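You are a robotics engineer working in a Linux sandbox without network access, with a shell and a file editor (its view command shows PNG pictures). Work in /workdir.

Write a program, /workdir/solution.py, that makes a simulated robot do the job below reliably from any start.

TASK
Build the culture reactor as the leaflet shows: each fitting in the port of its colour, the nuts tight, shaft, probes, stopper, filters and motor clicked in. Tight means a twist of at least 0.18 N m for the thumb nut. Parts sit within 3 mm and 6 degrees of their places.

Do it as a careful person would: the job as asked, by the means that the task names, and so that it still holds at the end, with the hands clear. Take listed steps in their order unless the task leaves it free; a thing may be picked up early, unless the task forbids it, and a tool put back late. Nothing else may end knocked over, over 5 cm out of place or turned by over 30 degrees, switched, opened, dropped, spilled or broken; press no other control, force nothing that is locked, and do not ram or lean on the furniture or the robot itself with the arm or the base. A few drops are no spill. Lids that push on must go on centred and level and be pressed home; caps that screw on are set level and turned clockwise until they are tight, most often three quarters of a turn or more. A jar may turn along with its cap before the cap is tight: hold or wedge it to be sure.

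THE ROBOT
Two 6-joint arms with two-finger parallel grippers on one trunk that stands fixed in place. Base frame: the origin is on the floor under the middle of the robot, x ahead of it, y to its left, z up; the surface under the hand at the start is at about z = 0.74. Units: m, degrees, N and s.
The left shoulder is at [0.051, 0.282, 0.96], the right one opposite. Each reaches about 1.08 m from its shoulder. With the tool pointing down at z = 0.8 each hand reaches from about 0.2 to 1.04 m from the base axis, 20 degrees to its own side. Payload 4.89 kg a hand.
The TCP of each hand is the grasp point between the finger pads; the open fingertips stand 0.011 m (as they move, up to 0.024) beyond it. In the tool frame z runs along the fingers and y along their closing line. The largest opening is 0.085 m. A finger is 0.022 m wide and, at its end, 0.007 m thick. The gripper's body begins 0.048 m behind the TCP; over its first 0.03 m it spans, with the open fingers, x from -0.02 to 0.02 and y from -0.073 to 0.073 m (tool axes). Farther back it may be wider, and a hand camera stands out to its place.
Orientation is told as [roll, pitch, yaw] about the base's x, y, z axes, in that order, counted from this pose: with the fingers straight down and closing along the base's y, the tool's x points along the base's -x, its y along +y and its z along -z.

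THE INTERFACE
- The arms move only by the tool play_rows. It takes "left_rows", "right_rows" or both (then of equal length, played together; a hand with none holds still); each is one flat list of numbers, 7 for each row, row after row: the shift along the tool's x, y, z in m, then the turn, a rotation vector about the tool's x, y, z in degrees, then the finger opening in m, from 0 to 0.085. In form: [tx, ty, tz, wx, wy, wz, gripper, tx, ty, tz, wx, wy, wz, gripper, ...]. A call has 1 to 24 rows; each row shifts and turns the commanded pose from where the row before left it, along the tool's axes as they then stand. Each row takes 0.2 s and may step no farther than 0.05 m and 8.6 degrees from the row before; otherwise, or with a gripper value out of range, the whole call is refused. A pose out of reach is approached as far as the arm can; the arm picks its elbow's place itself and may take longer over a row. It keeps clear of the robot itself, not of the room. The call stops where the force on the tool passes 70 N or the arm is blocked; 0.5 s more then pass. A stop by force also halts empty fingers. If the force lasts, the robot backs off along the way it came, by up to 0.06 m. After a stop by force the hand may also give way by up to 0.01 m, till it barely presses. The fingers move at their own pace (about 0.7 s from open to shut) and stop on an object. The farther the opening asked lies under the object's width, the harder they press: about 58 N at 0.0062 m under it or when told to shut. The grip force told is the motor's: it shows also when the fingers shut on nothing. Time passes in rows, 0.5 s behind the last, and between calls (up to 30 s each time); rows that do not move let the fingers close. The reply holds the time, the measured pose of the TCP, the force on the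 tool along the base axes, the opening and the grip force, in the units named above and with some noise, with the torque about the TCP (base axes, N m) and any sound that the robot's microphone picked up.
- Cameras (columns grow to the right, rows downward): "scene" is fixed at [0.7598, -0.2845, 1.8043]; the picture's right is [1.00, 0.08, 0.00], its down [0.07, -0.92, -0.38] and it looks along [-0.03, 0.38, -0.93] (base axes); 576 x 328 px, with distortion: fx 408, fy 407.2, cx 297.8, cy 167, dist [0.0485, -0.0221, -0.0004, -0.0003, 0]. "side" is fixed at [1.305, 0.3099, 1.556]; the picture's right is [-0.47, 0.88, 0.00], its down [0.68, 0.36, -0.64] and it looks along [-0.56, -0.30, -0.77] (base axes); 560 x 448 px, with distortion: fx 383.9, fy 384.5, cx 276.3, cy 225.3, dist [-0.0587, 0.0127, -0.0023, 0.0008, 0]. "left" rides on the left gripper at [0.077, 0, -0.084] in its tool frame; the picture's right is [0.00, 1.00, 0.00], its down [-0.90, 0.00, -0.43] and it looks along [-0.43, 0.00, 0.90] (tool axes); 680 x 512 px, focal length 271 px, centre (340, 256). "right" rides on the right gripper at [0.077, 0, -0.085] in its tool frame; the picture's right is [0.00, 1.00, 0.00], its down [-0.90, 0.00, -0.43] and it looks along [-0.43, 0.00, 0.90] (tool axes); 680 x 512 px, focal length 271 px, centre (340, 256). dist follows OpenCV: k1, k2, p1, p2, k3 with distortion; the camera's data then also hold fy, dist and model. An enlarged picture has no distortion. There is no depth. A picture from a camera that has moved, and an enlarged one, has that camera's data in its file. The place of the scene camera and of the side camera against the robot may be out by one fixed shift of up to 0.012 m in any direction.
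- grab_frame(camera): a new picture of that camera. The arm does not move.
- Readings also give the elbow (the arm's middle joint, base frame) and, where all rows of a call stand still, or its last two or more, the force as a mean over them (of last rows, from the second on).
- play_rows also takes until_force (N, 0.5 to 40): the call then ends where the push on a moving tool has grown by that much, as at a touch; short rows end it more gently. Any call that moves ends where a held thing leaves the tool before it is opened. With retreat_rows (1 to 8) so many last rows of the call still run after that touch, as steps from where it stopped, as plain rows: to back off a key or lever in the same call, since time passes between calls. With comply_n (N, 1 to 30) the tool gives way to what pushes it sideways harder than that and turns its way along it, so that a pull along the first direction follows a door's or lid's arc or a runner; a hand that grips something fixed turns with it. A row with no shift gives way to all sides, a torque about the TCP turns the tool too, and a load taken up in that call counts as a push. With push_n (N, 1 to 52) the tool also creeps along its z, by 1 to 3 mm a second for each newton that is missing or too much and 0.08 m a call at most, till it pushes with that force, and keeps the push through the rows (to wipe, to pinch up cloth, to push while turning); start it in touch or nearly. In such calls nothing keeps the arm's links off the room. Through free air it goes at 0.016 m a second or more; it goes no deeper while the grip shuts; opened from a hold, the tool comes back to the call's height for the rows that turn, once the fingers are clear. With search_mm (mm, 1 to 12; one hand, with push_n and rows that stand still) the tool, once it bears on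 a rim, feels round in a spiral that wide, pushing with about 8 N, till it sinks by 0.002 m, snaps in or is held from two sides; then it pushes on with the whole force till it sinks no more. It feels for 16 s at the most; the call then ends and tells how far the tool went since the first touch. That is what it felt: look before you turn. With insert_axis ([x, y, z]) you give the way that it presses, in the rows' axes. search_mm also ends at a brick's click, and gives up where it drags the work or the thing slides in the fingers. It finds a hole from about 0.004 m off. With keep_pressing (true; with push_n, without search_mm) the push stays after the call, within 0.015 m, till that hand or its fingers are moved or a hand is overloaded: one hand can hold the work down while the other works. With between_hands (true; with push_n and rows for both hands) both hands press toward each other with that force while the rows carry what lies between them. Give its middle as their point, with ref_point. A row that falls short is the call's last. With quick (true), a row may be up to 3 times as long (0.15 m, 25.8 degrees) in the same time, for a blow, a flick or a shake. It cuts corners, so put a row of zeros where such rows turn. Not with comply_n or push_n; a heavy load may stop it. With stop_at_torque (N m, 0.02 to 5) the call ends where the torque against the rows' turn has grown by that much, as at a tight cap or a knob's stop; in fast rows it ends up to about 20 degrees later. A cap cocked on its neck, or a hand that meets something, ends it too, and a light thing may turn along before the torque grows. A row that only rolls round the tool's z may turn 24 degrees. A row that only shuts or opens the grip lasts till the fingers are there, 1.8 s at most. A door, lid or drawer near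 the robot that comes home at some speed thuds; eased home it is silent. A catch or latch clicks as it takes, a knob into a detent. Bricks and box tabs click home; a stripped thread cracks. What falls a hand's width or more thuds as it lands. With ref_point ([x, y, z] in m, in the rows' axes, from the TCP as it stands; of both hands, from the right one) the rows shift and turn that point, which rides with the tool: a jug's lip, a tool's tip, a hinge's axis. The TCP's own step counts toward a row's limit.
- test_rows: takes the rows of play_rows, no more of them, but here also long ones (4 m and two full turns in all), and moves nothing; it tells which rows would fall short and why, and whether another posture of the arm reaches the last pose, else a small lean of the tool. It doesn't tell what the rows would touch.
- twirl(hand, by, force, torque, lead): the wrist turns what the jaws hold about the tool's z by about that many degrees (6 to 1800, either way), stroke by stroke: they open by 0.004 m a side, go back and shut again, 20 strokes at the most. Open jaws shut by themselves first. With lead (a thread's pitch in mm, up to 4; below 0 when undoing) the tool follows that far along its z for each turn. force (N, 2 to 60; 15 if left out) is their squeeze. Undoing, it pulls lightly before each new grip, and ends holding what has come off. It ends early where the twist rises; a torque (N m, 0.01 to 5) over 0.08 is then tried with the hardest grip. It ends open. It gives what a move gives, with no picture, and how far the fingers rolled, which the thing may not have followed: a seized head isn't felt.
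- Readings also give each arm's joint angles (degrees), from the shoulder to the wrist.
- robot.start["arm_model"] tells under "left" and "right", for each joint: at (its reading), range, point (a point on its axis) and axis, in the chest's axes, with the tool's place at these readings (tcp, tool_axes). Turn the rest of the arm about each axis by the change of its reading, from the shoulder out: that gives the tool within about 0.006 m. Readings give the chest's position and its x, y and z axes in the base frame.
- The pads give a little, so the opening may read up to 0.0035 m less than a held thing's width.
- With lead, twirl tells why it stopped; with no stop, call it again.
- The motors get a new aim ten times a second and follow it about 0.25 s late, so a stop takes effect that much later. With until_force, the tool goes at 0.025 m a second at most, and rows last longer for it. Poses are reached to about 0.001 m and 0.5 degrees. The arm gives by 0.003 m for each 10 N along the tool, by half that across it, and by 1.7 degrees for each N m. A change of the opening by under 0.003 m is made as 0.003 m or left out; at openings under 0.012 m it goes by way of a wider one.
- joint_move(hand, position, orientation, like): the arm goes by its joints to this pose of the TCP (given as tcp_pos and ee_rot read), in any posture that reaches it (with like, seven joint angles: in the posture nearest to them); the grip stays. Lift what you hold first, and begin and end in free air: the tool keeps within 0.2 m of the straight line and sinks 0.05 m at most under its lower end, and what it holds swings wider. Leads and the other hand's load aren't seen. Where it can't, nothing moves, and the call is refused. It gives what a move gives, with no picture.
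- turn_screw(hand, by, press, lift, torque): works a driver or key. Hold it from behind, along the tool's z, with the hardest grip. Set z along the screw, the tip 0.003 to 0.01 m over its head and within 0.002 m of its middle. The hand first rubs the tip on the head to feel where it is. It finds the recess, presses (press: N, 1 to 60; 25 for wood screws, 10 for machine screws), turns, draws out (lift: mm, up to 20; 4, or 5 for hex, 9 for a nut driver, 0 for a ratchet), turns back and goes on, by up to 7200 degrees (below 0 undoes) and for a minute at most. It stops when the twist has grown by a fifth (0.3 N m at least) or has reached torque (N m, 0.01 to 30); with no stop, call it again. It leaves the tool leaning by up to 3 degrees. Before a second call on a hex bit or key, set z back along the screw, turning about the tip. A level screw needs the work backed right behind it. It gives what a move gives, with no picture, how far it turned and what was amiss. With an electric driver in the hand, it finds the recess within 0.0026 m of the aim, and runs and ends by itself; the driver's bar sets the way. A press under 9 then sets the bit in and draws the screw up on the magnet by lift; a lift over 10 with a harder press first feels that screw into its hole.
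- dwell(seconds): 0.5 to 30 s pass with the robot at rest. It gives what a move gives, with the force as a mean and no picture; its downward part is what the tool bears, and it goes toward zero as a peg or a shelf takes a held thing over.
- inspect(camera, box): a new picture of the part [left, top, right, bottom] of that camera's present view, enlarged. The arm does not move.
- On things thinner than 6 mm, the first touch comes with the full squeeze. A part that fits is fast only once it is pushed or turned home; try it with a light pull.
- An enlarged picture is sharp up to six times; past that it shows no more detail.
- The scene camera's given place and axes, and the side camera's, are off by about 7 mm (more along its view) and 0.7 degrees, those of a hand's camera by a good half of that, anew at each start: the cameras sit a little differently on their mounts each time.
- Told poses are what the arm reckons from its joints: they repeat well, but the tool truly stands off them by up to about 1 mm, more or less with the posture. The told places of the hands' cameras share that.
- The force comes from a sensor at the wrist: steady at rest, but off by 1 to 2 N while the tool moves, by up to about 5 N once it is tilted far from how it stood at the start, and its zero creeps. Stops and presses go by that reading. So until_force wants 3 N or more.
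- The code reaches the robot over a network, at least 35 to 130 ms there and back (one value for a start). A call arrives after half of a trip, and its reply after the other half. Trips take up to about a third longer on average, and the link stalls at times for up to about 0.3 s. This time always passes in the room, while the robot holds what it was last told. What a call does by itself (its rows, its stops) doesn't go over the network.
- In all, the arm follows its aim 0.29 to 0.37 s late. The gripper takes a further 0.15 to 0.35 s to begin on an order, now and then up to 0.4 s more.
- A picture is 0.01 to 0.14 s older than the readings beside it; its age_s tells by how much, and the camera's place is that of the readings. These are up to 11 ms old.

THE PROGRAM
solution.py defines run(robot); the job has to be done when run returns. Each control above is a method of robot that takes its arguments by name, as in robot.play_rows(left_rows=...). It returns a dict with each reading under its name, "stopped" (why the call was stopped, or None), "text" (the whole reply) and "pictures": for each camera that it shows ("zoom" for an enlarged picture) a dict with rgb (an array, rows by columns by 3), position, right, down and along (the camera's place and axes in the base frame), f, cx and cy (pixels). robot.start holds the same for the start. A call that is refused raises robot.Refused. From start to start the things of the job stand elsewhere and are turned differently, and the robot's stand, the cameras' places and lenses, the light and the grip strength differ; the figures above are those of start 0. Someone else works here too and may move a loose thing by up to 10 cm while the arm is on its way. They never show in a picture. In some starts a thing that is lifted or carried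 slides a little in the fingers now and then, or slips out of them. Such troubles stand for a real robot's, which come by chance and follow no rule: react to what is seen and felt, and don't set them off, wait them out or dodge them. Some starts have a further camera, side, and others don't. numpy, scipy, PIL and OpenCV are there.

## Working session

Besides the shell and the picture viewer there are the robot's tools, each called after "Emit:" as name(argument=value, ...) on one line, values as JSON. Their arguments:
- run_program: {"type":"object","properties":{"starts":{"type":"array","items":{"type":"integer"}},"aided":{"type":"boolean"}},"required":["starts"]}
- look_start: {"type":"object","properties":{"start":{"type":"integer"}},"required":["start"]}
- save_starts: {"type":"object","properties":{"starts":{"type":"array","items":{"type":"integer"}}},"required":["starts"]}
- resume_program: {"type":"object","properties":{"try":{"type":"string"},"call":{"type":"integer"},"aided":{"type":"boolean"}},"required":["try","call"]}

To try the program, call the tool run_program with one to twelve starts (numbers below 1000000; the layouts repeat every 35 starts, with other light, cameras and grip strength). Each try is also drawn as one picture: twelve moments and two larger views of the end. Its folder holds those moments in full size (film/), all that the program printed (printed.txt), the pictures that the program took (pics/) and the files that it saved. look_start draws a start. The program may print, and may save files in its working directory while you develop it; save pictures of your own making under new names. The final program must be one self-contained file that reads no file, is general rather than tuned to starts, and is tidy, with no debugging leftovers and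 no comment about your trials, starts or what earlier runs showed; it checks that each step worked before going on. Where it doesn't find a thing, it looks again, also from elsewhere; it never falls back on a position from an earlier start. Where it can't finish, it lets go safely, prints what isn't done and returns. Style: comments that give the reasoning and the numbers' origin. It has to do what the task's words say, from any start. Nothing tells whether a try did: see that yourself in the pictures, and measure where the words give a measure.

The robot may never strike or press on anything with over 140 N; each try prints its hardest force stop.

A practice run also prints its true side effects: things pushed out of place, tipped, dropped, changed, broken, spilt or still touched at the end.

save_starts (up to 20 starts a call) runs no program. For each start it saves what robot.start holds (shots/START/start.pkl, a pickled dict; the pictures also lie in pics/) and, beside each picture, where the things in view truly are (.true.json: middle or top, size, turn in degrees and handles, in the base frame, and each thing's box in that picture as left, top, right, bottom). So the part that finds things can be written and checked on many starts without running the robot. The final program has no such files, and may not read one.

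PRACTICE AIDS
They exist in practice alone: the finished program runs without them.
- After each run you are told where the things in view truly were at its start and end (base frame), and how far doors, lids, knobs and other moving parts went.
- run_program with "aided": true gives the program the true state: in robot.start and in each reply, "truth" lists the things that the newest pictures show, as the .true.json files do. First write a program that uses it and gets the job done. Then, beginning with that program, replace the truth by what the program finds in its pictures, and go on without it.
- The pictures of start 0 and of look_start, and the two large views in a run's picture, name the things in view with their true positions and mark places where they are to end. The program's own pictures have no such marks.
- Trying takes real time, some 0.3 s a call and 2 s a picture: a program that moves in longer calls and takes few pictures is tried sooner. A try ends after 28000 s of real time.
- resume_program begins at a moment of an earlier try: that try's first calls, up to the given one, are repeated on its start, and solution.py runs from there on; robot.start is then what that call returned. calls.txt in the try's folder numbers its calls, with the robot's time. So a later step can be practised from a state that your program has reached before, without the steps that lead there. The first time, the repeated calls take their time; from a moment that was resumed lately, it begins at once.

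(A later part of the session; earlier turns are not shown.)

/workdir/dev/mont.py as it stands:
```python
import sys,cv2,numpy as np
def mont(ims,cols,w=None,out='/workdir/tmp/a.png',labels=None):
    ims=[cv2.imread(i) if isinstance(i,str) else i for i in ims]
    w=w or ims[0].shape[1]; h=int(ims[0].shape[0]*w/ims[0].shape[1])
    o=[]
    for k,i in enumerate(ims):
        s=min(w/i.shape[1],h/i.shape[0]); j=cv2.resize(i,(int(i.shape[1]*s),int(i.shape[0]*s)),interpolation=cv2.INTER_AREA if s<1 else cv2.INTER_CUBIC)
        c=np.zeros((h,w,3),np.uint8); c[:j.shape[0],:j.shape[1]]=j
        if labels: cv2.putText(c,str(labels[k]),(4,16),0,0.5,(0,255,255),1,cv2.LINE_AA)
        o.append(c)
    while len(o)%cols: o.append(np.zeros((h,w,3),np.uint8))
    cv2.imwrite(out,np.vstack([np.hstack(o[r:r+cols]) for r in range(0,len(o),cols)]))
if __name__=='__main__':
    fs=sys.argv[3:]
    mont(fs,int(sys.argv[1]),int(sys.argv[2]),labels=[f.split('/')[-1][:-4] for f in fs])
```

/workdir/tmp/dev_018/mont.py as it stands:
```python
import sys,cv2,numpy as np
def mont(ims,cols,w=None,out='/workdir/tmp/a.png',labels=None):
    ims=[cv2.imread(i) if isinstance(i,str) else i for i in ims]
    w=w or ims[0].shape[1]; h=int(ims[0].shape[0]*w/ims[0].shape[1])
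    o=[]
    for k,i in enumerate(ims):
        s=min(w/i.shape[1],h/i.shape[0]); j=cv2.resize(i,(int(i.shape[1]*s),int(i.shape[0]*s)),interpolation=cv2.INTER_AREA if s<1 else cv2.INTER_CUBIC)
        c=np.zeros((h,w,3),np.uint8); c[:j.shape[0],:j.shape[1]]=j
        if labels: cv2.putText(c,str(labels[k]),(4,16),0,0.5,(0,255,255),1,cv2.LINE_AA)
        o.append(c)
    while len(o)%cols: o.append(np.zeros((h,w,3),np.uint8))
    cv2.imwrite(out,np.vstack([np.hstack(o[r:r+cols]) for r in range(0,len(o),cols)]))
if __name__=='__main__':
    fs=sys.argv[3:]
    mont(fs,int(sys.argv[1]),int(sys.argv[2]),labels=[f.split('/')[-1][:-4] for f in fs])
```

```bash
cd /workdir/dev; cat p2_world.py
```

```text
from p1_kin import *


# ---------------------------------------------------------------- shapes
# One description of each thing serves to find it in pictures and to keep the hand off it. All sizes are in mm
# and were measured on the kit with the hand camera; the origin is the middle of the underside, z points up.

def within(points, box, border):
    inside = (points > box[0] - border) & (points < box[1] + border)
    return functools.reduce(np.logical_and, np.moveaxis(inside, -1, 0))


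def bounds(points):
    return np.array([(column.min(), column.max()) for column in points.T]).T


class Shape:
    def __init__(self, margin=0):
        self.margin = margin * MM  # extra room that the hand leaves it
        self.drums = []    # x, y, bottom, top, radius, inner radius (above 0 for the glass, which hides nothing)
        self.blocks = []   # pose, half sizes
        self.rims = []     # circles that show as edges: x, y, z, radius
        self.flanks = []   # turned faces, which show by their outline: x, y, z0, r0, z1, r1
        self.creases = []  # straight edges: both ends
        self.spots = []    # point, colour

    def turned(self, profile, at=(0, 0)):
        """Adds a turned body from its (height, radius) corners, bottom to top. Blunt corners hardly show."""
        sides = np.diff(profile, axis=0)
        for k, (z, r) in enumerate(profile):
            if k in (0, len(sides)) or angle(sides[k - 1], sides[k]) > 55:
                self.rim(z, r, at)
        for (z0, r0), (z1, r1) in zip(profile, profile[1:]):
            if z1 > z0:
                self.flanks.append(np.array([*at, z0, r0, z1, r1]) * MM)
                self.drum(z0, z1, min(r0, r1), at)
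        return self

    def rim(self, z, r, at=(0, 0)):
        self.rims.append(np.array([*at, z, r]) * MM)
        return self

    def drum(self, bottom, top, r, at=(0, 0), inner=0):
        self.drums.append(np.array([*at, bottom, top, r, inner]) * MM)
        return self

    def block(self, low, high, T=np.eye(4), edges=True):
        low, high = np.array(low) * MM, np.array(high) * MM
        self.blocks.append((T @ pose((low + high) / 2), np.abs(high - low) / 2))
        if edges:
            for axis, a, b in itertools.product(range(3), (0, 1), (0, 1)):
                ends = [np.where(np.roll([e, a, b], axis), high, low) for e in (0, 1)]
                self.creases.append(apply(T, ends))
        return self

    def spot(self, colour, z, r=0, at=(0, 0), count=1):
        for a in np.arange(count) * 360 / count:
            self.spots.append(((np.array([*at, z]) + r * heading(a)) * MM, colour))
        return self

    def add(self, other, T):
        """Adds another shape that stands upright in the pose T."""
        def moved(x, y, z):
            return apply(T, (x, y, z))
        self.drums += [np.r_[moved(*d[:3]), d[3] + T[2, 3], d[4:]] for d in other.drums]
        self.rims += [np.r_[moved(*rim[:3]), rim[3]] for rim in other.rims]
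        self.flanks += [np.r_[moved(*f[:3]), f[3], f[4] + T[2, 3], f[5]] for f in other.flanks]
        self.blocks += [(T @ B, half) for B, half in other.blocks]
        self.creases += [apply(T, ends) for ends in other.creases]
        self.spots += [(apply(T, point), colour) for point, colour in other.spots]

    def pieces(self):
        """Points all over the surface of each drum and block, closer together on the thinner ones."""
        def spread(a, b, gap):
            return np.linspace(a, b, max(2, math.ceil((b - a) / gap) + 1))
        points = []
        for x, y, bottom, top, r, inner in self.drums:
            gap = np.clip(r / 2, 4 * MM, 14 * MM)
            rings = [(z, r) for z in spread(bottom, top, gap)] + [(z, inner or r / 2) for z in (bottom, top)]
            points.append(np.array([(x + s * math.cos(a), y + s * math.sin(a), z)
                                    for z, s in rings for a in spread(0, 2 * math.pi, gap / s)[1:]]))
        for T, half in self.blocks:
            gap = np.clip(half.min(), 4 * MM, 14 * MM)
            grid = np.stack(np.meshgrid(*[spread(-h, h, gap) for h in half]), -1).reshape(-1, 3)
            points.append(apply(T, grid[(np.abs(grid) > half - 1e-6).any(1)]))
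        return points

    def skin(self):
        return np.concatenate(self.pieces)

    def box(self):
        return bounds(self.skin)

    def ball(self):
        """Middle and radius of a ball round the shape."""
        return self.box.mean(0), np.linalg.norm(self.skin - self.box.mean(0), axis=1).max()

    def distance(self, points, cap):
        """Distance from the surface, up to `cap`; below 0 inside."""
        distance, near = np.full(len(points), cap), within(points, self.box, cap)
        if not near.any():
            return distance
        points = points[near]
        excess = [np.abs(apply(inverse(T), points)) - half for T, half in self.blocks]
        for x, y, bottom, top, r, inner in self.drums:
            out = np.hypot(points[:, 0] - x, points[:, 1] - y)
            across = np.maximum(out - r, inner - out) if inner else out - r
            excess.append(np.stack([across, np.maximum(bottom - points[:, 2], points[:, 2] - top)], 1))
        each = [np.linalg.norm(np.maximum(e, 0), axis=1) + np.minimum(e.max(1), 0) for e in excess]
        distance[near] = np.minimum(np.min(each, 0), cap)
        return distance

    def hides(self, points, eye, slack):
        """Which points lie behind the shape, shrunk by `slack`, as seen from the eye."""
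        def slab(start, ray, low, high):
            ray = np.where(np.abs(ray) < 1e-9, 1e-9, ray)
            a, b = (low - start) / ray, (high - start) / ray
            return np.minimum(a, b), np.maximum(a, b)
        ray, hidden = eye - points, np.zeros(len(points), bool)
        for T, half in self.blocks:
            enter, leave = slab(apply(inverse(T), points), ray @ T[:3, :3], slack - half, half - slack)
            enter, leave = enter.max(1), leave.min(1)
            hidden |= (np.maximum(enter, 0) < leave) & (leave < 1)  # a block round the eye is the camera's housing
        drums = np.array([d for d in self.drums if not d[5]])
        if len(drums):
            x, y, bottom, top, r, _ = drums.T
            dx, dy, flat = points[:, :1] - x, points[:, 1:2] - y, (ray[:, :2] ** 2).sum(1, keepdims=True) + 1e-12
            nearest = -(dx * ray[:, :1] + dy * ray[:, 1:2]) / flat
            half = np.sqrt(np.maximum(nearest ** 2 - (dx * dx + dy * dy - (r - slack) ** 2) / flat, 0))
            enter, leave = slab(points[:, 2:], ray[:, 2:], bottom + slack, top - slack)
            enter, leave = np.maximum(enter, nearest - half), np.minimum(leave, nearest + half)
            hidden |= (np.maximum(enter, 0) < np.minimum(leave, 1)).any(1)
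        return hidden

    def outline(self, eye, gap):
        """Points, `gap` apart, on all lines that may show as edges from the eye, and the lines' directions."""
        def middles(length):
            n = max(1, round(length / gap))
            return (np.arange(n)[:, None] + 0.5) / n
        points, ways, lines = [], [], list(self.creases)
        for x, y, z, r in self.rims:
            a = 2 * math.pi * middles(max(2 * math.pi * r, 8 * gap))
            points.append(np.hstack([x + r * np.cos(a), y + r * np.sin(a), z + 0 * a]))
            ways.append(np.hstack([-np.sin(a), np.cos(a), 0 * a]))
        for x, y, z0, r0, z1, r1 in self.flanks:
            toward = eye - (x, y, z0)
            grazing = (r0 + (r1 - r0) / (z1 - z0) * toward[2]) / max(math.hypot(*toward[:2]), 1e-6)
            if abs(grazing) < 0.95:
                for sign in (1, -1):
                    out = heading(bearing(toward) + sign * math.degrees(math.acos(grazing)))
                    lines.append([(x, y, z0) + r0 * out, (x, y, z1) + r1 * out])
        for k, (a, b) in enumerate(lines):  # flanks show against the background, so they get twice the points
            points.append(a + (b - a) * middles(np.linalg.norm(b - a) * (1 if k < len(self.creases) else 2)))
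            ways.append(np.tile(unit(b - a), (len(points[-1]), 1)))
        return np.concatenate(points), np.concatenate(ways)


STUD_CIRCLE, STUD_ANGLES = 74, (90, 215, 325)  # uneven, so that the head plate fits one way only
PORT_CIRCLE = 36
PORTS = {'red': 0, 'blue': 60, 'yellow': 120, 'green': 180, 'orange': 240, 'black': 300}
BEARING_FLOOR, BEARING_TOP, VESSEL_TOP, STUD_TOP = 27, 45, 110, 132
VESSEL_OUTSIDE, VESSEL_INSIDE = 56, 48.8
PLATE_TOP, COLLAR_TOP, BOSS_TOP = 6, 13, 24


def round_about(radius, degrees):
    return radius * heading(degrees)[:2]


def base_shape():
    shape = Shape().block((-85, -90, 0), (85, 90, 20)).drum(20, 32, 62, inner=VESSEL_INSIDE)
    shape.drum(20, VESSEL_TOP, VESSEL_OUTSIDE, inner=VESSEL_INSIDE)
    shape.rim(VESSEL_TOP, VESSEL_OUTSIDE).rim(VESSEL_TOP, VESSEL_INSIDE).spot('gasket', VESSEL_TOP, 52.4, count=16)
    shape.drum(20, BEARING_TOP, 11).rim(BEARING_TOP, 11)
    for a in STUD_ANGLES:
        stud = [(20, 6), (VESSEL_TOP, 6), (VESSEL_TOP, 3), (STUD_TOP - 1, 3), (STUD_TOP, 2)]
        shape.turned(stud, round_about(STUD_CIRCLE, a))
    return shape


def plate_shape():
    shape = Shape().drum(0, PLATE_TOP, 62).turned([(PLATE_TOP, 16), (BOSS_TOP - 1.5, 16), (BOSS_TOP, 14.5)])
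    shape.rim(BOSS_TOP - 1.5, 16).rim(BOSS_TOP, 5.3)
    for a in STUD_ANGLES:
        shape.rim(PLATE_TOP, 3.45, round_about(STUD_CIRCLE, a))
        for out, r in ((35, 39), (58, 24), (STUD_CIRCLE, 14)):
            shape.drum(0, PLATE_TOP, r, round_about(out, a))
    for colour, a in PORTS.items():
        at = round_about(PORT_CIRCLE, a)
        shape.turned([(PLATE_TOP, 10), (COLLAR_TOP, 10)], at).rim(COLLAR_TOP, 7.5, at)
        shape.spot(colour, COLLAR_TOP, 8.5, at, 4)
    return shape


def impeller_shape(blades, pitch):
    shape = Shape().turned([(0, 9), (19, 9)]).rim(19, 5.5).drum(0, 10, 20, inner=9)
    for a in np.arange(blades) * 360 / blades:
        shape.block((8, -0.8, -4.9), (20, 0.8, 4.9), pose((0, 0, 5.2 * MM), turn(UP, a) @ turn((1, 0, 0), pitch)))
    return shape


def probe_shape(stem, colour):
    head = [(0, 6), (0, 9), (32, 9), (34, 7), (34, 4.5), (40, 4.5)]
    shape = Shape().turned([(0, 4), (2, 6), *[(stem + z, r) for z, r in head]])
    return shape.rim(stem + 1.8, 9).rim(stem + 6, 9).rim(stem + 32, 9).spot(colour, stem + 34, 7, count=4)


def leaflet_shape():
    """An A3 sheet on a stand, leaning back by 30 degrees; the origin is the middle of its lower edge."""
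    shape = Shape(margin=15).block((-210, 0, 0), (210, 1, 300), pose(rotation=turn((1, 0, 0), -30)))
    return shape.block((-210, 150, 0), (210, 191, 250), edges=False)


@functools.lru_cache(maxsize=None)
def hand_shape(opening):
    """The gripper in the tool's frame, for an opening in whole mm; measured with the other hand's camera."""
    inner, tip = opening / 2, tip_length(opening * MM) / MM
    wide, shape = max(66, inner + 31), Shape().drum(-200, -100, 41)
    box = functools.partial(shape.block, edges=False)
    box((-20, -wide, -88), (20, wide, -62))        # knuckles
    box((-30, -41, -105), (30, 41, -56))           # housing
    box((-20, -25, -62), (20, 25, -48))            # palm
    box((-57, -17, -125), (-35, 17, -84))          # socket for the lead
    box((58, -16, -121), (100, 16, -79))           # camera
    box((35, -7, -131), (65, 7, -103))             # its stalk
    for side in (1, -1):
        box((-11, side * inner, tip - 37.5), (11, side * (inner + 7.5), tip))
        box((-18, side * (inner + 1), -62), (18, side * (inner + 16), tip - 39))
        back = np.array([(0, inner + 13, tip - 6), (0, inner + 30, tip - 48), (0, wide, -62)]) * (1, side, 1)
        for a, b, half in zip(back, back[1:], (12, 15)):  # the finger's slanting back and the link behind it
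            along = unit(a - b)
            axes = np.stack([(1, 0, 0), np.cross(along, (1, 0, 0)), along], 1)
            box((-half, 0, 0), (half, -12 * side, np.linalg.norm(a - b)), pose(b * MM, axes))
    return shape


class Kind:
    """A kind of part. It is `width` wide where the pads hold it, and the fingertips reach down to one of the
    heights `lows`, the first if there is room. The hand may lean by up to `lean` when it puts the part in.
    `period` is the turn about its axis after which it looks the same (0: any turn); `tilt` is that of its axis
    as the kit is laid out."""

    def __init__(self, shape, width, lows, lean=0, period=0, tilt=0, count=1):
        self.shape, self.lean, self.period, self.tilt, self.count = shape, lean, period, tilt, count
        self.width, self.lows, self.keyed = width * MM, np.array(lows) * MM, period == 360
        self.length = shape.skin[:, 2].max()
        self.stands = shape.rims[0][3] > 7 * MM  # whether its foot is wide enough to stand it on
        self.touched = (self.lows[0] + 8 * MM) * UP  # about the middle of where the pads bear

    def rests(self):
        """The tilts of its axis in which it stays on a level top: on each side of its profile's hull that it
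        would have to be tipped off by 10 degrees or more."""
        drums = np.array(self.shape.drums)
        weights = (drums[:, 3] - drums[:, 2]) * drums[:, 4] ** 2
        centre = np.array([0, np.average(drums[:, 2:4].mean(1), weights=weights)])
        corners = np.array([(side * r, z) for _, _, *ends, r, _ in drums for z in ends for side in (1, -1)])
        hull, tilts = ConvexHull(corners), []
        for ends, (across, along, offset) in zip(hull.simplices, hull.equations):
            height = -(centre[1] * along + offset)
            spread = (corners[ends] - centre) @ (along, -across)
            if across > -1e-6 and min(spread.max(), -spread.min()) > height * math.tan(math.radians(10)):
                tilts.append(abs(math.degrees(math.atan2(across, -along))))
        return sorted(tilts, key=lambda tilt: abs(tilt - 90))


def ring_shape(radius, height, hole):
    return Shape().turned([(0, radius), (height, radius)]).rim(height, hole)


def nut_shape():
    return Shape().turned([(0, 7.5), (7, 7.5), (7, 13), (18, 13)]).rim(0, 3.4).rim(18, 3.4)


def shaft_shape():
    return Shape().turned([(0, 3.6), (1.5, 5), (119.5, 5), (121, 3.6)]).rim(119.5, 5)


def filter_shape():
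    profile = [(0, 1.7), (2, 3), (9.6, 3), (10, 4), (12, 12.5), (21, 12.5), (23.6, 4), (24, 3), (31, 2.5)]
    return Shape().turned(profile).rim(15.5, 12.5).rim(17.5, 12.5)


def stopper_shape():
    return Shape().turned([(0, 4), (2, 6), (14, 6), (14, 9), (32.4, 9), (34, 7.4)]).rim(15.8, 9).rim(20, 9)


def condenser_shape():
    shape = Shape().turned([(0, 4), (2, 6), (40, 6), (40, 9), (56, 9), (56, 11), (73, 11), (73, 7.5), (86, 7.5)])
    return shape.rim(86, 4.5).spot('orange', 86, 6, count=4)


def air_pipe_shape():
    shape = Shape().turned([(0, 4), (2, 6), (75, 6), (75, 9), (91, 9), (91, 7.5), (121, 7.5)])
    return shape.rim(108, 7.5).rim(121, 4.5).spot('green', 121, 6, count=4)


def motor_shape():
    shape = Shape().turned([(0, 19.3), (78, 19.3), (80, 17.3), (80, 8), (83, 8)])
    return shape.rim(32, 19.3).rim(52.5, 19.3).rim(65, 19.3).rim(80, 17.3)


KINDS = {
    'stirrer shaft': Kind(shaft_shape(), 10, (94, 102), lean=60),
    'steel impeller': Kind(impeller_shape(6, 0), 18, (11.5,), period=60),
    'spacer sleeve': Kind(ring_shape(8.5, 20, 7), 17, (4,)),
    'plastic impeller': Kind(impeller_shape(3, 40), 18, (11.5,), period=120),
    'head plate': Kind(plate_shape(), 32, (13.8,), lean=45, period=360),
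    'thumb nut': Kind(nut_shape(), 26, (5,), count=3),
    'drive coupling': Kind(ring_shape(10, 18, 6.8), 20, (4.5,)),
    'blanking stopper': Kind(stopper_shape(), 18, (13, 16, 19), lean=60, tilt=90),
    'temperature probe': Kind(probe_shape(60, 'yellow'), 18, (74, 80), lean=60),
    'oxygen probe': Kind(probe_shape(70, 'blue'), 18, (84, 90), lean=60),
    'acidity probe': Kind(probe_shape(70, 'red'), 18, (84, 90), lean=60),
    'vent condenser': Kind(condenser_shape(), 22, (55, 61), lean=60),
    'air pipe': Kind(air_pipe_shape(), 15, (96, 104), lean=60),
    'filter': Kind(filter_shape(), 25, (6, 9, 12.5), lean=60, tilt=90, count=2),
    'motor': Kind(motor_shape(), 38.6, (36, 56), tilt=90),
}

# The rack's two rows of holes, 47 mm apart; the parts in them stand 4 mm above the bench.
RACK = {'stirrer shaft': (46, 23.5), 'air pipe': (0, 23.5), 'oxygen probe': (-46, 23.5),
        'temperature probe': (46, -23.5), 'acidity probe': (0, -23.5), 'vent condenser': (-46, -23.5)}
RACK_FLOOR, RACK_TOP = 4, 38
HOLDER_TOP, HOLDER_HOLES = 18, ((-42, 6.5), (0, 3.5), (42, 3.5))
SHELVES = {'base': 20, 'head plate': PLATE_TOP, 'rack': RACK_TOP, 'holder': HOLDER_TOP}  # tops that a part can lie on


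def rack_shape():
    shape = Shape().block((-68, -44, 0), (68, 44, RACK_TOP))
    for name, at in RACK.items():
        shape.rim(RACK_TOP, 5.5 if name == 'stirrer shaft' else 6.5, at)
    return shape


def holder_shape():
    shape = Shape().block((-62, -20, 0), (62, 20, HOLDER_TOP))
    for x, r in HOLDER_HOLES:
        shape.rim(HOLDER_TOP, r, (x, 0))
    return shape


# ---------------------------------------------------------------- what stands where

class Thing:
    def __init__(self, name, shape, T=np.eye(4), carrier=None, lost=False):
        self.name, self.shape, self.T, self.kind = name, shape, T, KINDS.get(name)
        self.carrier = carrier  # the thing that it sits in and moves with
        self.lost = lost  # whether it has to be looked for

    @property
    def middle(self):
        return apply(self.T, self.shape.ball[0])

    @property
    def tilt(self):
        return angle(self.T[:3, 2], UP)

    @property
    def skin(self):
        return apply(self.T, self.shape.skin)

    @property
    def foot(self):
        """The point under its middle on the level that it lies on."""
        return np.r_[self.middle[:2], max(self.skin[:, 2].min(), TABLE)]

    @property
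    def shelf(self):
        """Points all over its broad top."""
        return self.skin[np.abs(self.shape.skin[:, 2] - SHELVES[self.name] * MM) < 0.1 * MM]

    def moved(self, T):
        return Thing(self.name, self.shape, T)


def rack_place(name):
    return pose(np.array([*RACK[name], RACK_FLOOR]) * MM)


class World:
    """All things begin as lost, on the floor under the robot where they are in nothing's way."""

    def __init__(self):
        beam = Shape(margin=20).block((-100, -550, 800), (160, 550, 1000), edges=False)  # carries the two arms
        rack = Thing('rack', rack_shape(), lost=True)
        furniture = {'base': base_shape(), 'leaflet': leaflet_shape(), 'holder': holder_shape()}
        self.things = [Thing('robot', beam), rack, *[Thing(name, shape, lost=True) for name, shape in furniture.items()]]
        for name, kind in KINDS.items():
            self.things += [Thing(name, kind.shape, rack_place(name), rack) if name in RACK else
                            Thing(name, kind.shape, lost=True) for _ in range(kind.count)]
        self.bench = None  # corners of the bench's top

    def named(self, name):
        return [t for t in self.things if t.name == name]

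    def one(self, name):
        return self.named(name)[0]

    def shelves(self):
        """The bench and the other level tops, each as points that span it."""
        border = np.linspace(self.bench, np.roll(self.bench, 1, 0), 25).reshape(-1, 2)
        return [np.c_[border, [TABLE] * len(border)], *[t.shelf for t in self.things if t.name in SHELVES and not t.lost]]

    def inside_bench(self, points):
        """How far each point is from the bench's edge; below 0 beyond it."""
        sides = ConvexHull(self.bench).equations
        return -(np.asarray(points)[..., :2] @ sides[:, :2].T + sides[:, 2]).max(-1)

    def laden(self, thing):
        """The thing and all that it carries."""
        return [thing, *[t for other in self.things if other.carrier is thing for t in self.laden(other)]]

    def whole(self, thing):
        """A copy of the thing in one piece with all that it carries, and the things that are not part of it."""
        shape, parts = Shape(), self.laden(thing)
        for part in parts:
            shape.add(part.shape, inverse(thing.T) @ part.T)
        return Thing(thing.name, shape, thing.T), self.apart_from(*parts)

    def move(self, thing, T):
        change = T @ inverse(thing.T)
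        for part in self.laden(thing):
            part.T = change @ part.T

    def apart_from(self, *things):
        return [t for t in self.things if t not in things]

    def near(self, points, reach, ignore):
        things = self.apart_from(*ignore)
        reaches = np.array([[t.shape.ball[1] + t.shape.margin + reach] for t in things])
        return list(itertools.compress(things, within(np.array([t.middle for t in things]), bounds(points), reaches)))

    def clearance(self, points, ignore, cap):
        """Distance of each point from the nearest thing, up to `cap`. The bench's height is known better than
        the things' places, so it is counted as 2 mm farther off."""
        flat = points.reshape(-1, 3)
        room = np.minimum(flat[:, 2] - TABLE + 2 * MM, cap)
        for thing in self.near(flat, cap, ignore):
            margin = thing.shape.margin
            room = np.minimum(room, thing.shape.distance(apply(inverse(thing.T), flat), cap + margin) - margin)
        return room.reshape(points.shape[:-1])

    def room(self, shape, path, ignore, cap=0.02):
        """The least clearance of the shape in each of the poses."""
        skins = shape.skin @ path[:, :3, :3].transpose(0, 2, 1) + path[:, None, :3, 3]
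        room = self.clearance(skins, ignore, cap).min(1)
        slim = [t.skin for t in self.near(skins.reshape(-1, 3), cap, ignore) if not t.shape.margin]
        if slim:  # a stud could pass between the shape's points, so the things' points are tried as well
            slim = np.concatenate(slim)
            for k, (T, skin) in enumerate(zip(path, skins)):
                points = slim[within(slim, bounds(skin), cap)]
                if len(points) and room[k] > 0:
                    room[k] = min(room[k], shape.distance(apply(inverse(T), points), cap).min())
        return room
```

```bash
cd /workdir/dev; ./py mont.py 3 600 /workdir/log/026_start31/{011,012,013,014,015,016,017,025,028}.jpg; cat p3_vision.py
```

```text
from p2_world import *


# ---------------------------------------------------------------- pictures

# Colours as (log R/G, log B/G), read from pictures of the kit; light and cameras shift them by up to about 0.2.
COLOURS = {'red': (1.2, -0.1), 'blue': (-0.75, 0.7), 'yellow': (0.17, -1.25), 'green': (-0.95, -0.75),
           'orange': (0.63, -0.7), 'gasket': (0.8, -0.42), 'black': (0.0, 0.0)}


def sample(image, uv):
    """Values between pixels; 0 outside the picture."""
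    flat = uv.reshape(-1, 2).astype(np.float32)
    rows = np.resize(flat, (len(flat) // 1024 + 1, 1024, 2))  # OpenCV takes no very long single row
    values = cv2.remap(image, rows, None, cv2.INTER_LINEAR).reshape(-1, *image.shape[2:])
    return values[:len(flat)].reshape(*uv.shape[:-1], *image.shape[2:])


def slopes(image):
    return cv2.Scharr(image, -1, 1, 0, scale=1 / 32), cv2.Scharr(image, -1, 0, 1, scale=1 / 32)


def edge_grain(image, noise):
    """Edge strength (0 to 1) times the cosine and the sine of twice the edge normal's direction, and the strength
    itself. In the first two, edges that run any way at random average to 0."""
    gx, gy = slopes(image)
    xx, yy, xy = (cv2.transform(product, np.ones((1, 3))) for product in (gx * gx, gy * gy, gx * gy))
    return cv2.merge([value / (xx + yy + np.float32(noise)) for value in (xx - yy, 2 * xy, xx + yy)])


class View:
    """One picture of a hand camera, with the hand as it stood."""

    def __init__(self, picture, arm):
        u, _, vt = np.linalg.svd(np.stack([picture['right'], picture['down'], picture['along']], 1))
        self.told, self.arm = pose(picture['position'], u @ vt), arm
        self.f, self.centre = picture['f'], np.array([picture['cx'], picture['cy']])
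        self.rgb, self.size = picture['rgb'], np.array(picture['rgb'].shape[1::-1])
        self.hand = Thing('hand', hand_shape(round(arm.opening / MM)), arm.at)
        self.grains = {}

    @property
    def T(self):
        return self.told @ self.arm.camera_fix

    def project(self, points):
        seen = apply(inverse(self.T), points)
        return seen[..., :2] / np.maximum(seen[..., 2:], 0.01) * self.f + self.centre

    def inside(self, uv, border=0):
        return ((uv > border) & (uv < self.size - 1 - border)).all(-1)

    def pixel(self, point):
        """The size of a pixel at that point."""
        return max(apply(inverse(self.T), point)[2], 0.05) / self.f

    def image(self):
        """The root of the brightness, whose noise is much the same in light and shade."""
        return cv2.GaussianBlur(np.sqrt(self.rgb.astype(np.float32) + 4), (0, 0), 0.8)

    def blurred(self, sigma):
        return cv2.GaussianBlur(self.image, (0, 0), sigma)

    def chroma(self):
        logs = np.log(cv2.GaussianBlur(self.rgb, (0, 0), 1).astype(np.float32) + 8)
        return logs[..., [0, 2]] - logs[..., [1]]

    def grain(self, level):
        """The edges at 1 / 2^level of the picture's size, and the slope that counts as half an edge."""
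        if level not in self.grains:
            image = self.image
            for _ in range(level):
                image = cv2.pyrDown(image)
            gx, gy = slopes(image)
            noise = max(8 * np.median((gx * gx + gy * gy)[::4, ::4].sum(2)), 0.02)
            self.grains[level] = cv2.GaussianBlur(edge_grain(image, noise), (0, 0), 0.7), math.sqrt(noise)
        return self.grains[level]

    def unhidden(self, points, things):
        eye, free = self.T[:3, 3], np.ones(len(points), bool)
        middle = points.mean(0)
        spread, way = np.linalg.norm(points - middle, axis=1).max(), unit(middle - eye)
        for thing in [self.hand, *things]:
            if np.linalg.norm(np.cross(thing.middle - eye, way)) < thing.shape.ball[1] + spread:
                back = inverse(thing.T)
                slack = -1.5 * MM if thing is self.hand else 0.25 * MM
                free &= ~thing.shape.hides(apply(back, points), apply(back, eye), slack)
        return free

    def outline(self, thing, others, gap):
        """The thing's visible edge points, where they show, and the edges' normals there."""
        points, ways = thing.shape.outline(apply(inverse(thing.T), self.T[:3, 3]), gap)
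        points, ways = apply(thing.T, points), ways @ thing.T[:3, :3].T
        uv = self.project(points)
        along = (self.project(points + 0.1 * MM * ways) - uv) * self.pixel(thing.middle) / (0.1 * MM)
        keep = self.inside(uv, 3) & (np.linalg.norm(along, axis=1) > 0.25)
        if keep.any():
            keep[keep] = self.unhidden(points[keep], [thing, *others])
        return points[keep], uv[keep], unit(along[keep][:, ::-1] * [1, -1])


def agreement(thing, views, others, shifts=np.zeros((1, 3)), tolerance=0.4 * MM):
    """For each shift of the thing: the share of its visible outline that runs along edges in the pictures,
    within about the tolerance. Also gives that outline's length."""
    total, count = np.zeros(len(shifts)), 0
    gap = max(min(thing.shape.ball[1] / 9, 4 * tolerance), 1.5 * MM)
    for view in views:
        points, _, normals = view.outline(thing, others, gap)
        if len(points):
            level = int(np.clip(round(math.log2(tolerance / view.pixel(thing.middle))), 0, 4))
            grain = sample(view.grain(level)[0], view.project(points + shifts[:, None]) / 2 ** level)
            nx, ny = normals.T
            total += grain[..., 0] @ (nx * nx - ny * ny) + grain[..., 1] @ (2 * nx * ny)
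            count += len(points)
    return total / max(count, 12), count * gap / max(len(views), 1)


def shift_grid(reach, step, first=(1, 0, 0), second=(0, 1, 0)):
    k = np.arange(-math.ceil(reach / step), math.ceil(reach / step) + 1) * step
    a, b = np.meshgrid(k, k)
    near = np.hypot(a, b) < reach + step / 2
    return a[near][:, None] * first + b[near][:, None] * second


def loose_agreement(thing, views, others, reach, tolerance=0.4 * MM):
    """The agreement if each picture may be out by up to `reach` on its own, as a camera's place on its mount is.
    A thing that is mostly hidden gets less."""
    shifts = shift_grid(reach, max(reach / 4, 0.8 * tolerance))
    trials = [agreement(thing, [view], others, shifts, tolerance) for view in views]
    seen = sum(length for _, length in trials)
    return sum(scores.max() * length for scores, length in trials) / max(seen, min(5 * thing.shape.ball[1], 0.2))


def best_poses(thing, poses, views, others, shifts, tolerance):
    """Each pose with the shift that suits it best; the best of them come first."""
    trials = []
    for T in poses:
        scores = agreement(thing.moved(T), views, others, shifts, tolerance)[0]
        trials.append((scores.max(), shifted(T, shifts[scores.argmax()])))
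    return [T for _, T in sorted(trials, key=lambda trial: -trial[0])]


def edge_offsets(view, uv, normals, reach):
    """How many pixels along each normal the nearest good edge lies, and its weight."""
    steps = np.arange(-math.ceil(reach) - 2, math.ceil(reach) + 2.1, 0.5)
    profile = sample(view.image, uv[:, None] + steps[:, None] * normals[:, None])
    slope = np.linalg.norm(profile[:, 2:] - profile[:, :-2], axis=2)
    steps, noise = steps[1:-1], view.grain(0)[1]
    peak = (slope[:, 1:-1] >= slope[:, :-2]) & (slope[:, 1:-1] >= slope[:, 2:])
    strength = slope[:, 1:-1] ** 2 / (slope[:, 1:-1] ** 2 + (2 * noise) ** 2) * peak
    k, i = (strength * np.exp(-0.5 * (steps[1:-1] / reach) ** 2)).argmax(1), np.arange(len(uv))
    a, b, c = slope[i, k], slope[i, k + 1], slope[i, k + 2]
    offset = steps[k + 1] + 0.25 * (a - c) / np.minimum(a - 2 * b + c, -1e-6)
    return offset, strength[i, k] * view.inside(uv, reach + 2)


def refine(freedoms, views, others, reaches, arms=()):
    """Moves things, and the cameras of the given arms on their mounts, till outlines lie on edges.
    `freedoms` gives for each thing a 6 x n matrix: the shifts and turns (about its middle) that it may make,
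    each as large as it is likely to be. `reaches` are the distances over which edges are sought, in turn."""
    # The cameras are out by "a good half" of 7 mm and 0.7 degrees, says the robot's description.
    mount = np.diag([4 * MM] * 3 + [math.radians(0.4)] * 3)
    blocks = {**freedoms, **{arm: mount for arm in arms}}
    ends = np.cumsum([0] + [m.shape[1] for m in blocks.values()])
    place = {key: slice(a, b) for key, a, b in zip(blocks, ends, ends[1:])}
    gone = np.zeros(ends[-1])
    for reach in reaches:
        rows, offsets, weights = [], [], []
        for view, thing in itertools.product(views, freedoms):
            rest = [t for t in [*others, *freedoms] if t is not thing]
            pixel = view.pixel(thing.middle)
            points, uv, normals = view.outline(thing, rest, max(min(thing.shape.ball[1] / 25, 7 * pixel), 0.7 * MM))
            if len(points) < 6:
                continue
            offset, weight = edge_offsets(view, uv, normals, max(reach / pixel, 1.5))
            seen = apply(inverse(view.T), points)
            pull = np.c_[normals, -(normals * seen[:, :2]).sum(1) / seen[:, 2]] * view.f * pixel / seen[:, 2:]
            row = np.zeros((len(points), ends[-1]))
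            if view.arm in arms:
                row[:, place[view.arm]] = -np.c_[pull, np.cross(seen, pull)] @ mount
            pull = pull @ view.T[:3, :3].T
            row[:, place[thing]] = np.c_[pull, np.cross(points - thing.middle, pull)] @ freedoms[thing]
            # Neighbouring points err alike, so all of one outline count as some 25 of 0.12 mm or 0.4 pixels.
            error = max(0.12 * MM, 0.4 * pixel)
            rows.append(row / error)
            offsets.append(offset * pixel / error)
            weights.append(np.c_[weight * min(1, 25 / len(points)), 0 * weight + max(reach / error / 3, 1)])
        if not rows:
            return
        J, e, (weight, scale) = np.concatenate(rows), np.concatenate(offsets), np.concatenate(weights).T
        step = np.zeros(ends[-1])
        for _ in range(6):
            w = weight / (1 + ((e - J @ step) / scale) ** 2)
            step = np.linalg.solve(J.T @ (w[:, None] * J) + np.eye(len(step)), J.T @ (w * e) - gone)
        gone += step
        for key, matrix in blocks.items():
            change = matrix @ step[place[key]]
            change = pose(change[:3], Rotation.from_rotvec(change[3:]).as_matrix())
            if key in freedoms:
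                key.T = pose(key.middle) @ change @ pose(-key.middle) @ key.T
            else:
                key.camera_fix = key.camera_fix @ change


def freedom(across, up=0.0, yaw=0.0, tilt=0.0):
    """The freedom of a thing that rests on something level."""
    return np.diag([across, across, up, *np.radians([tilt, tilt, yaw])])
```

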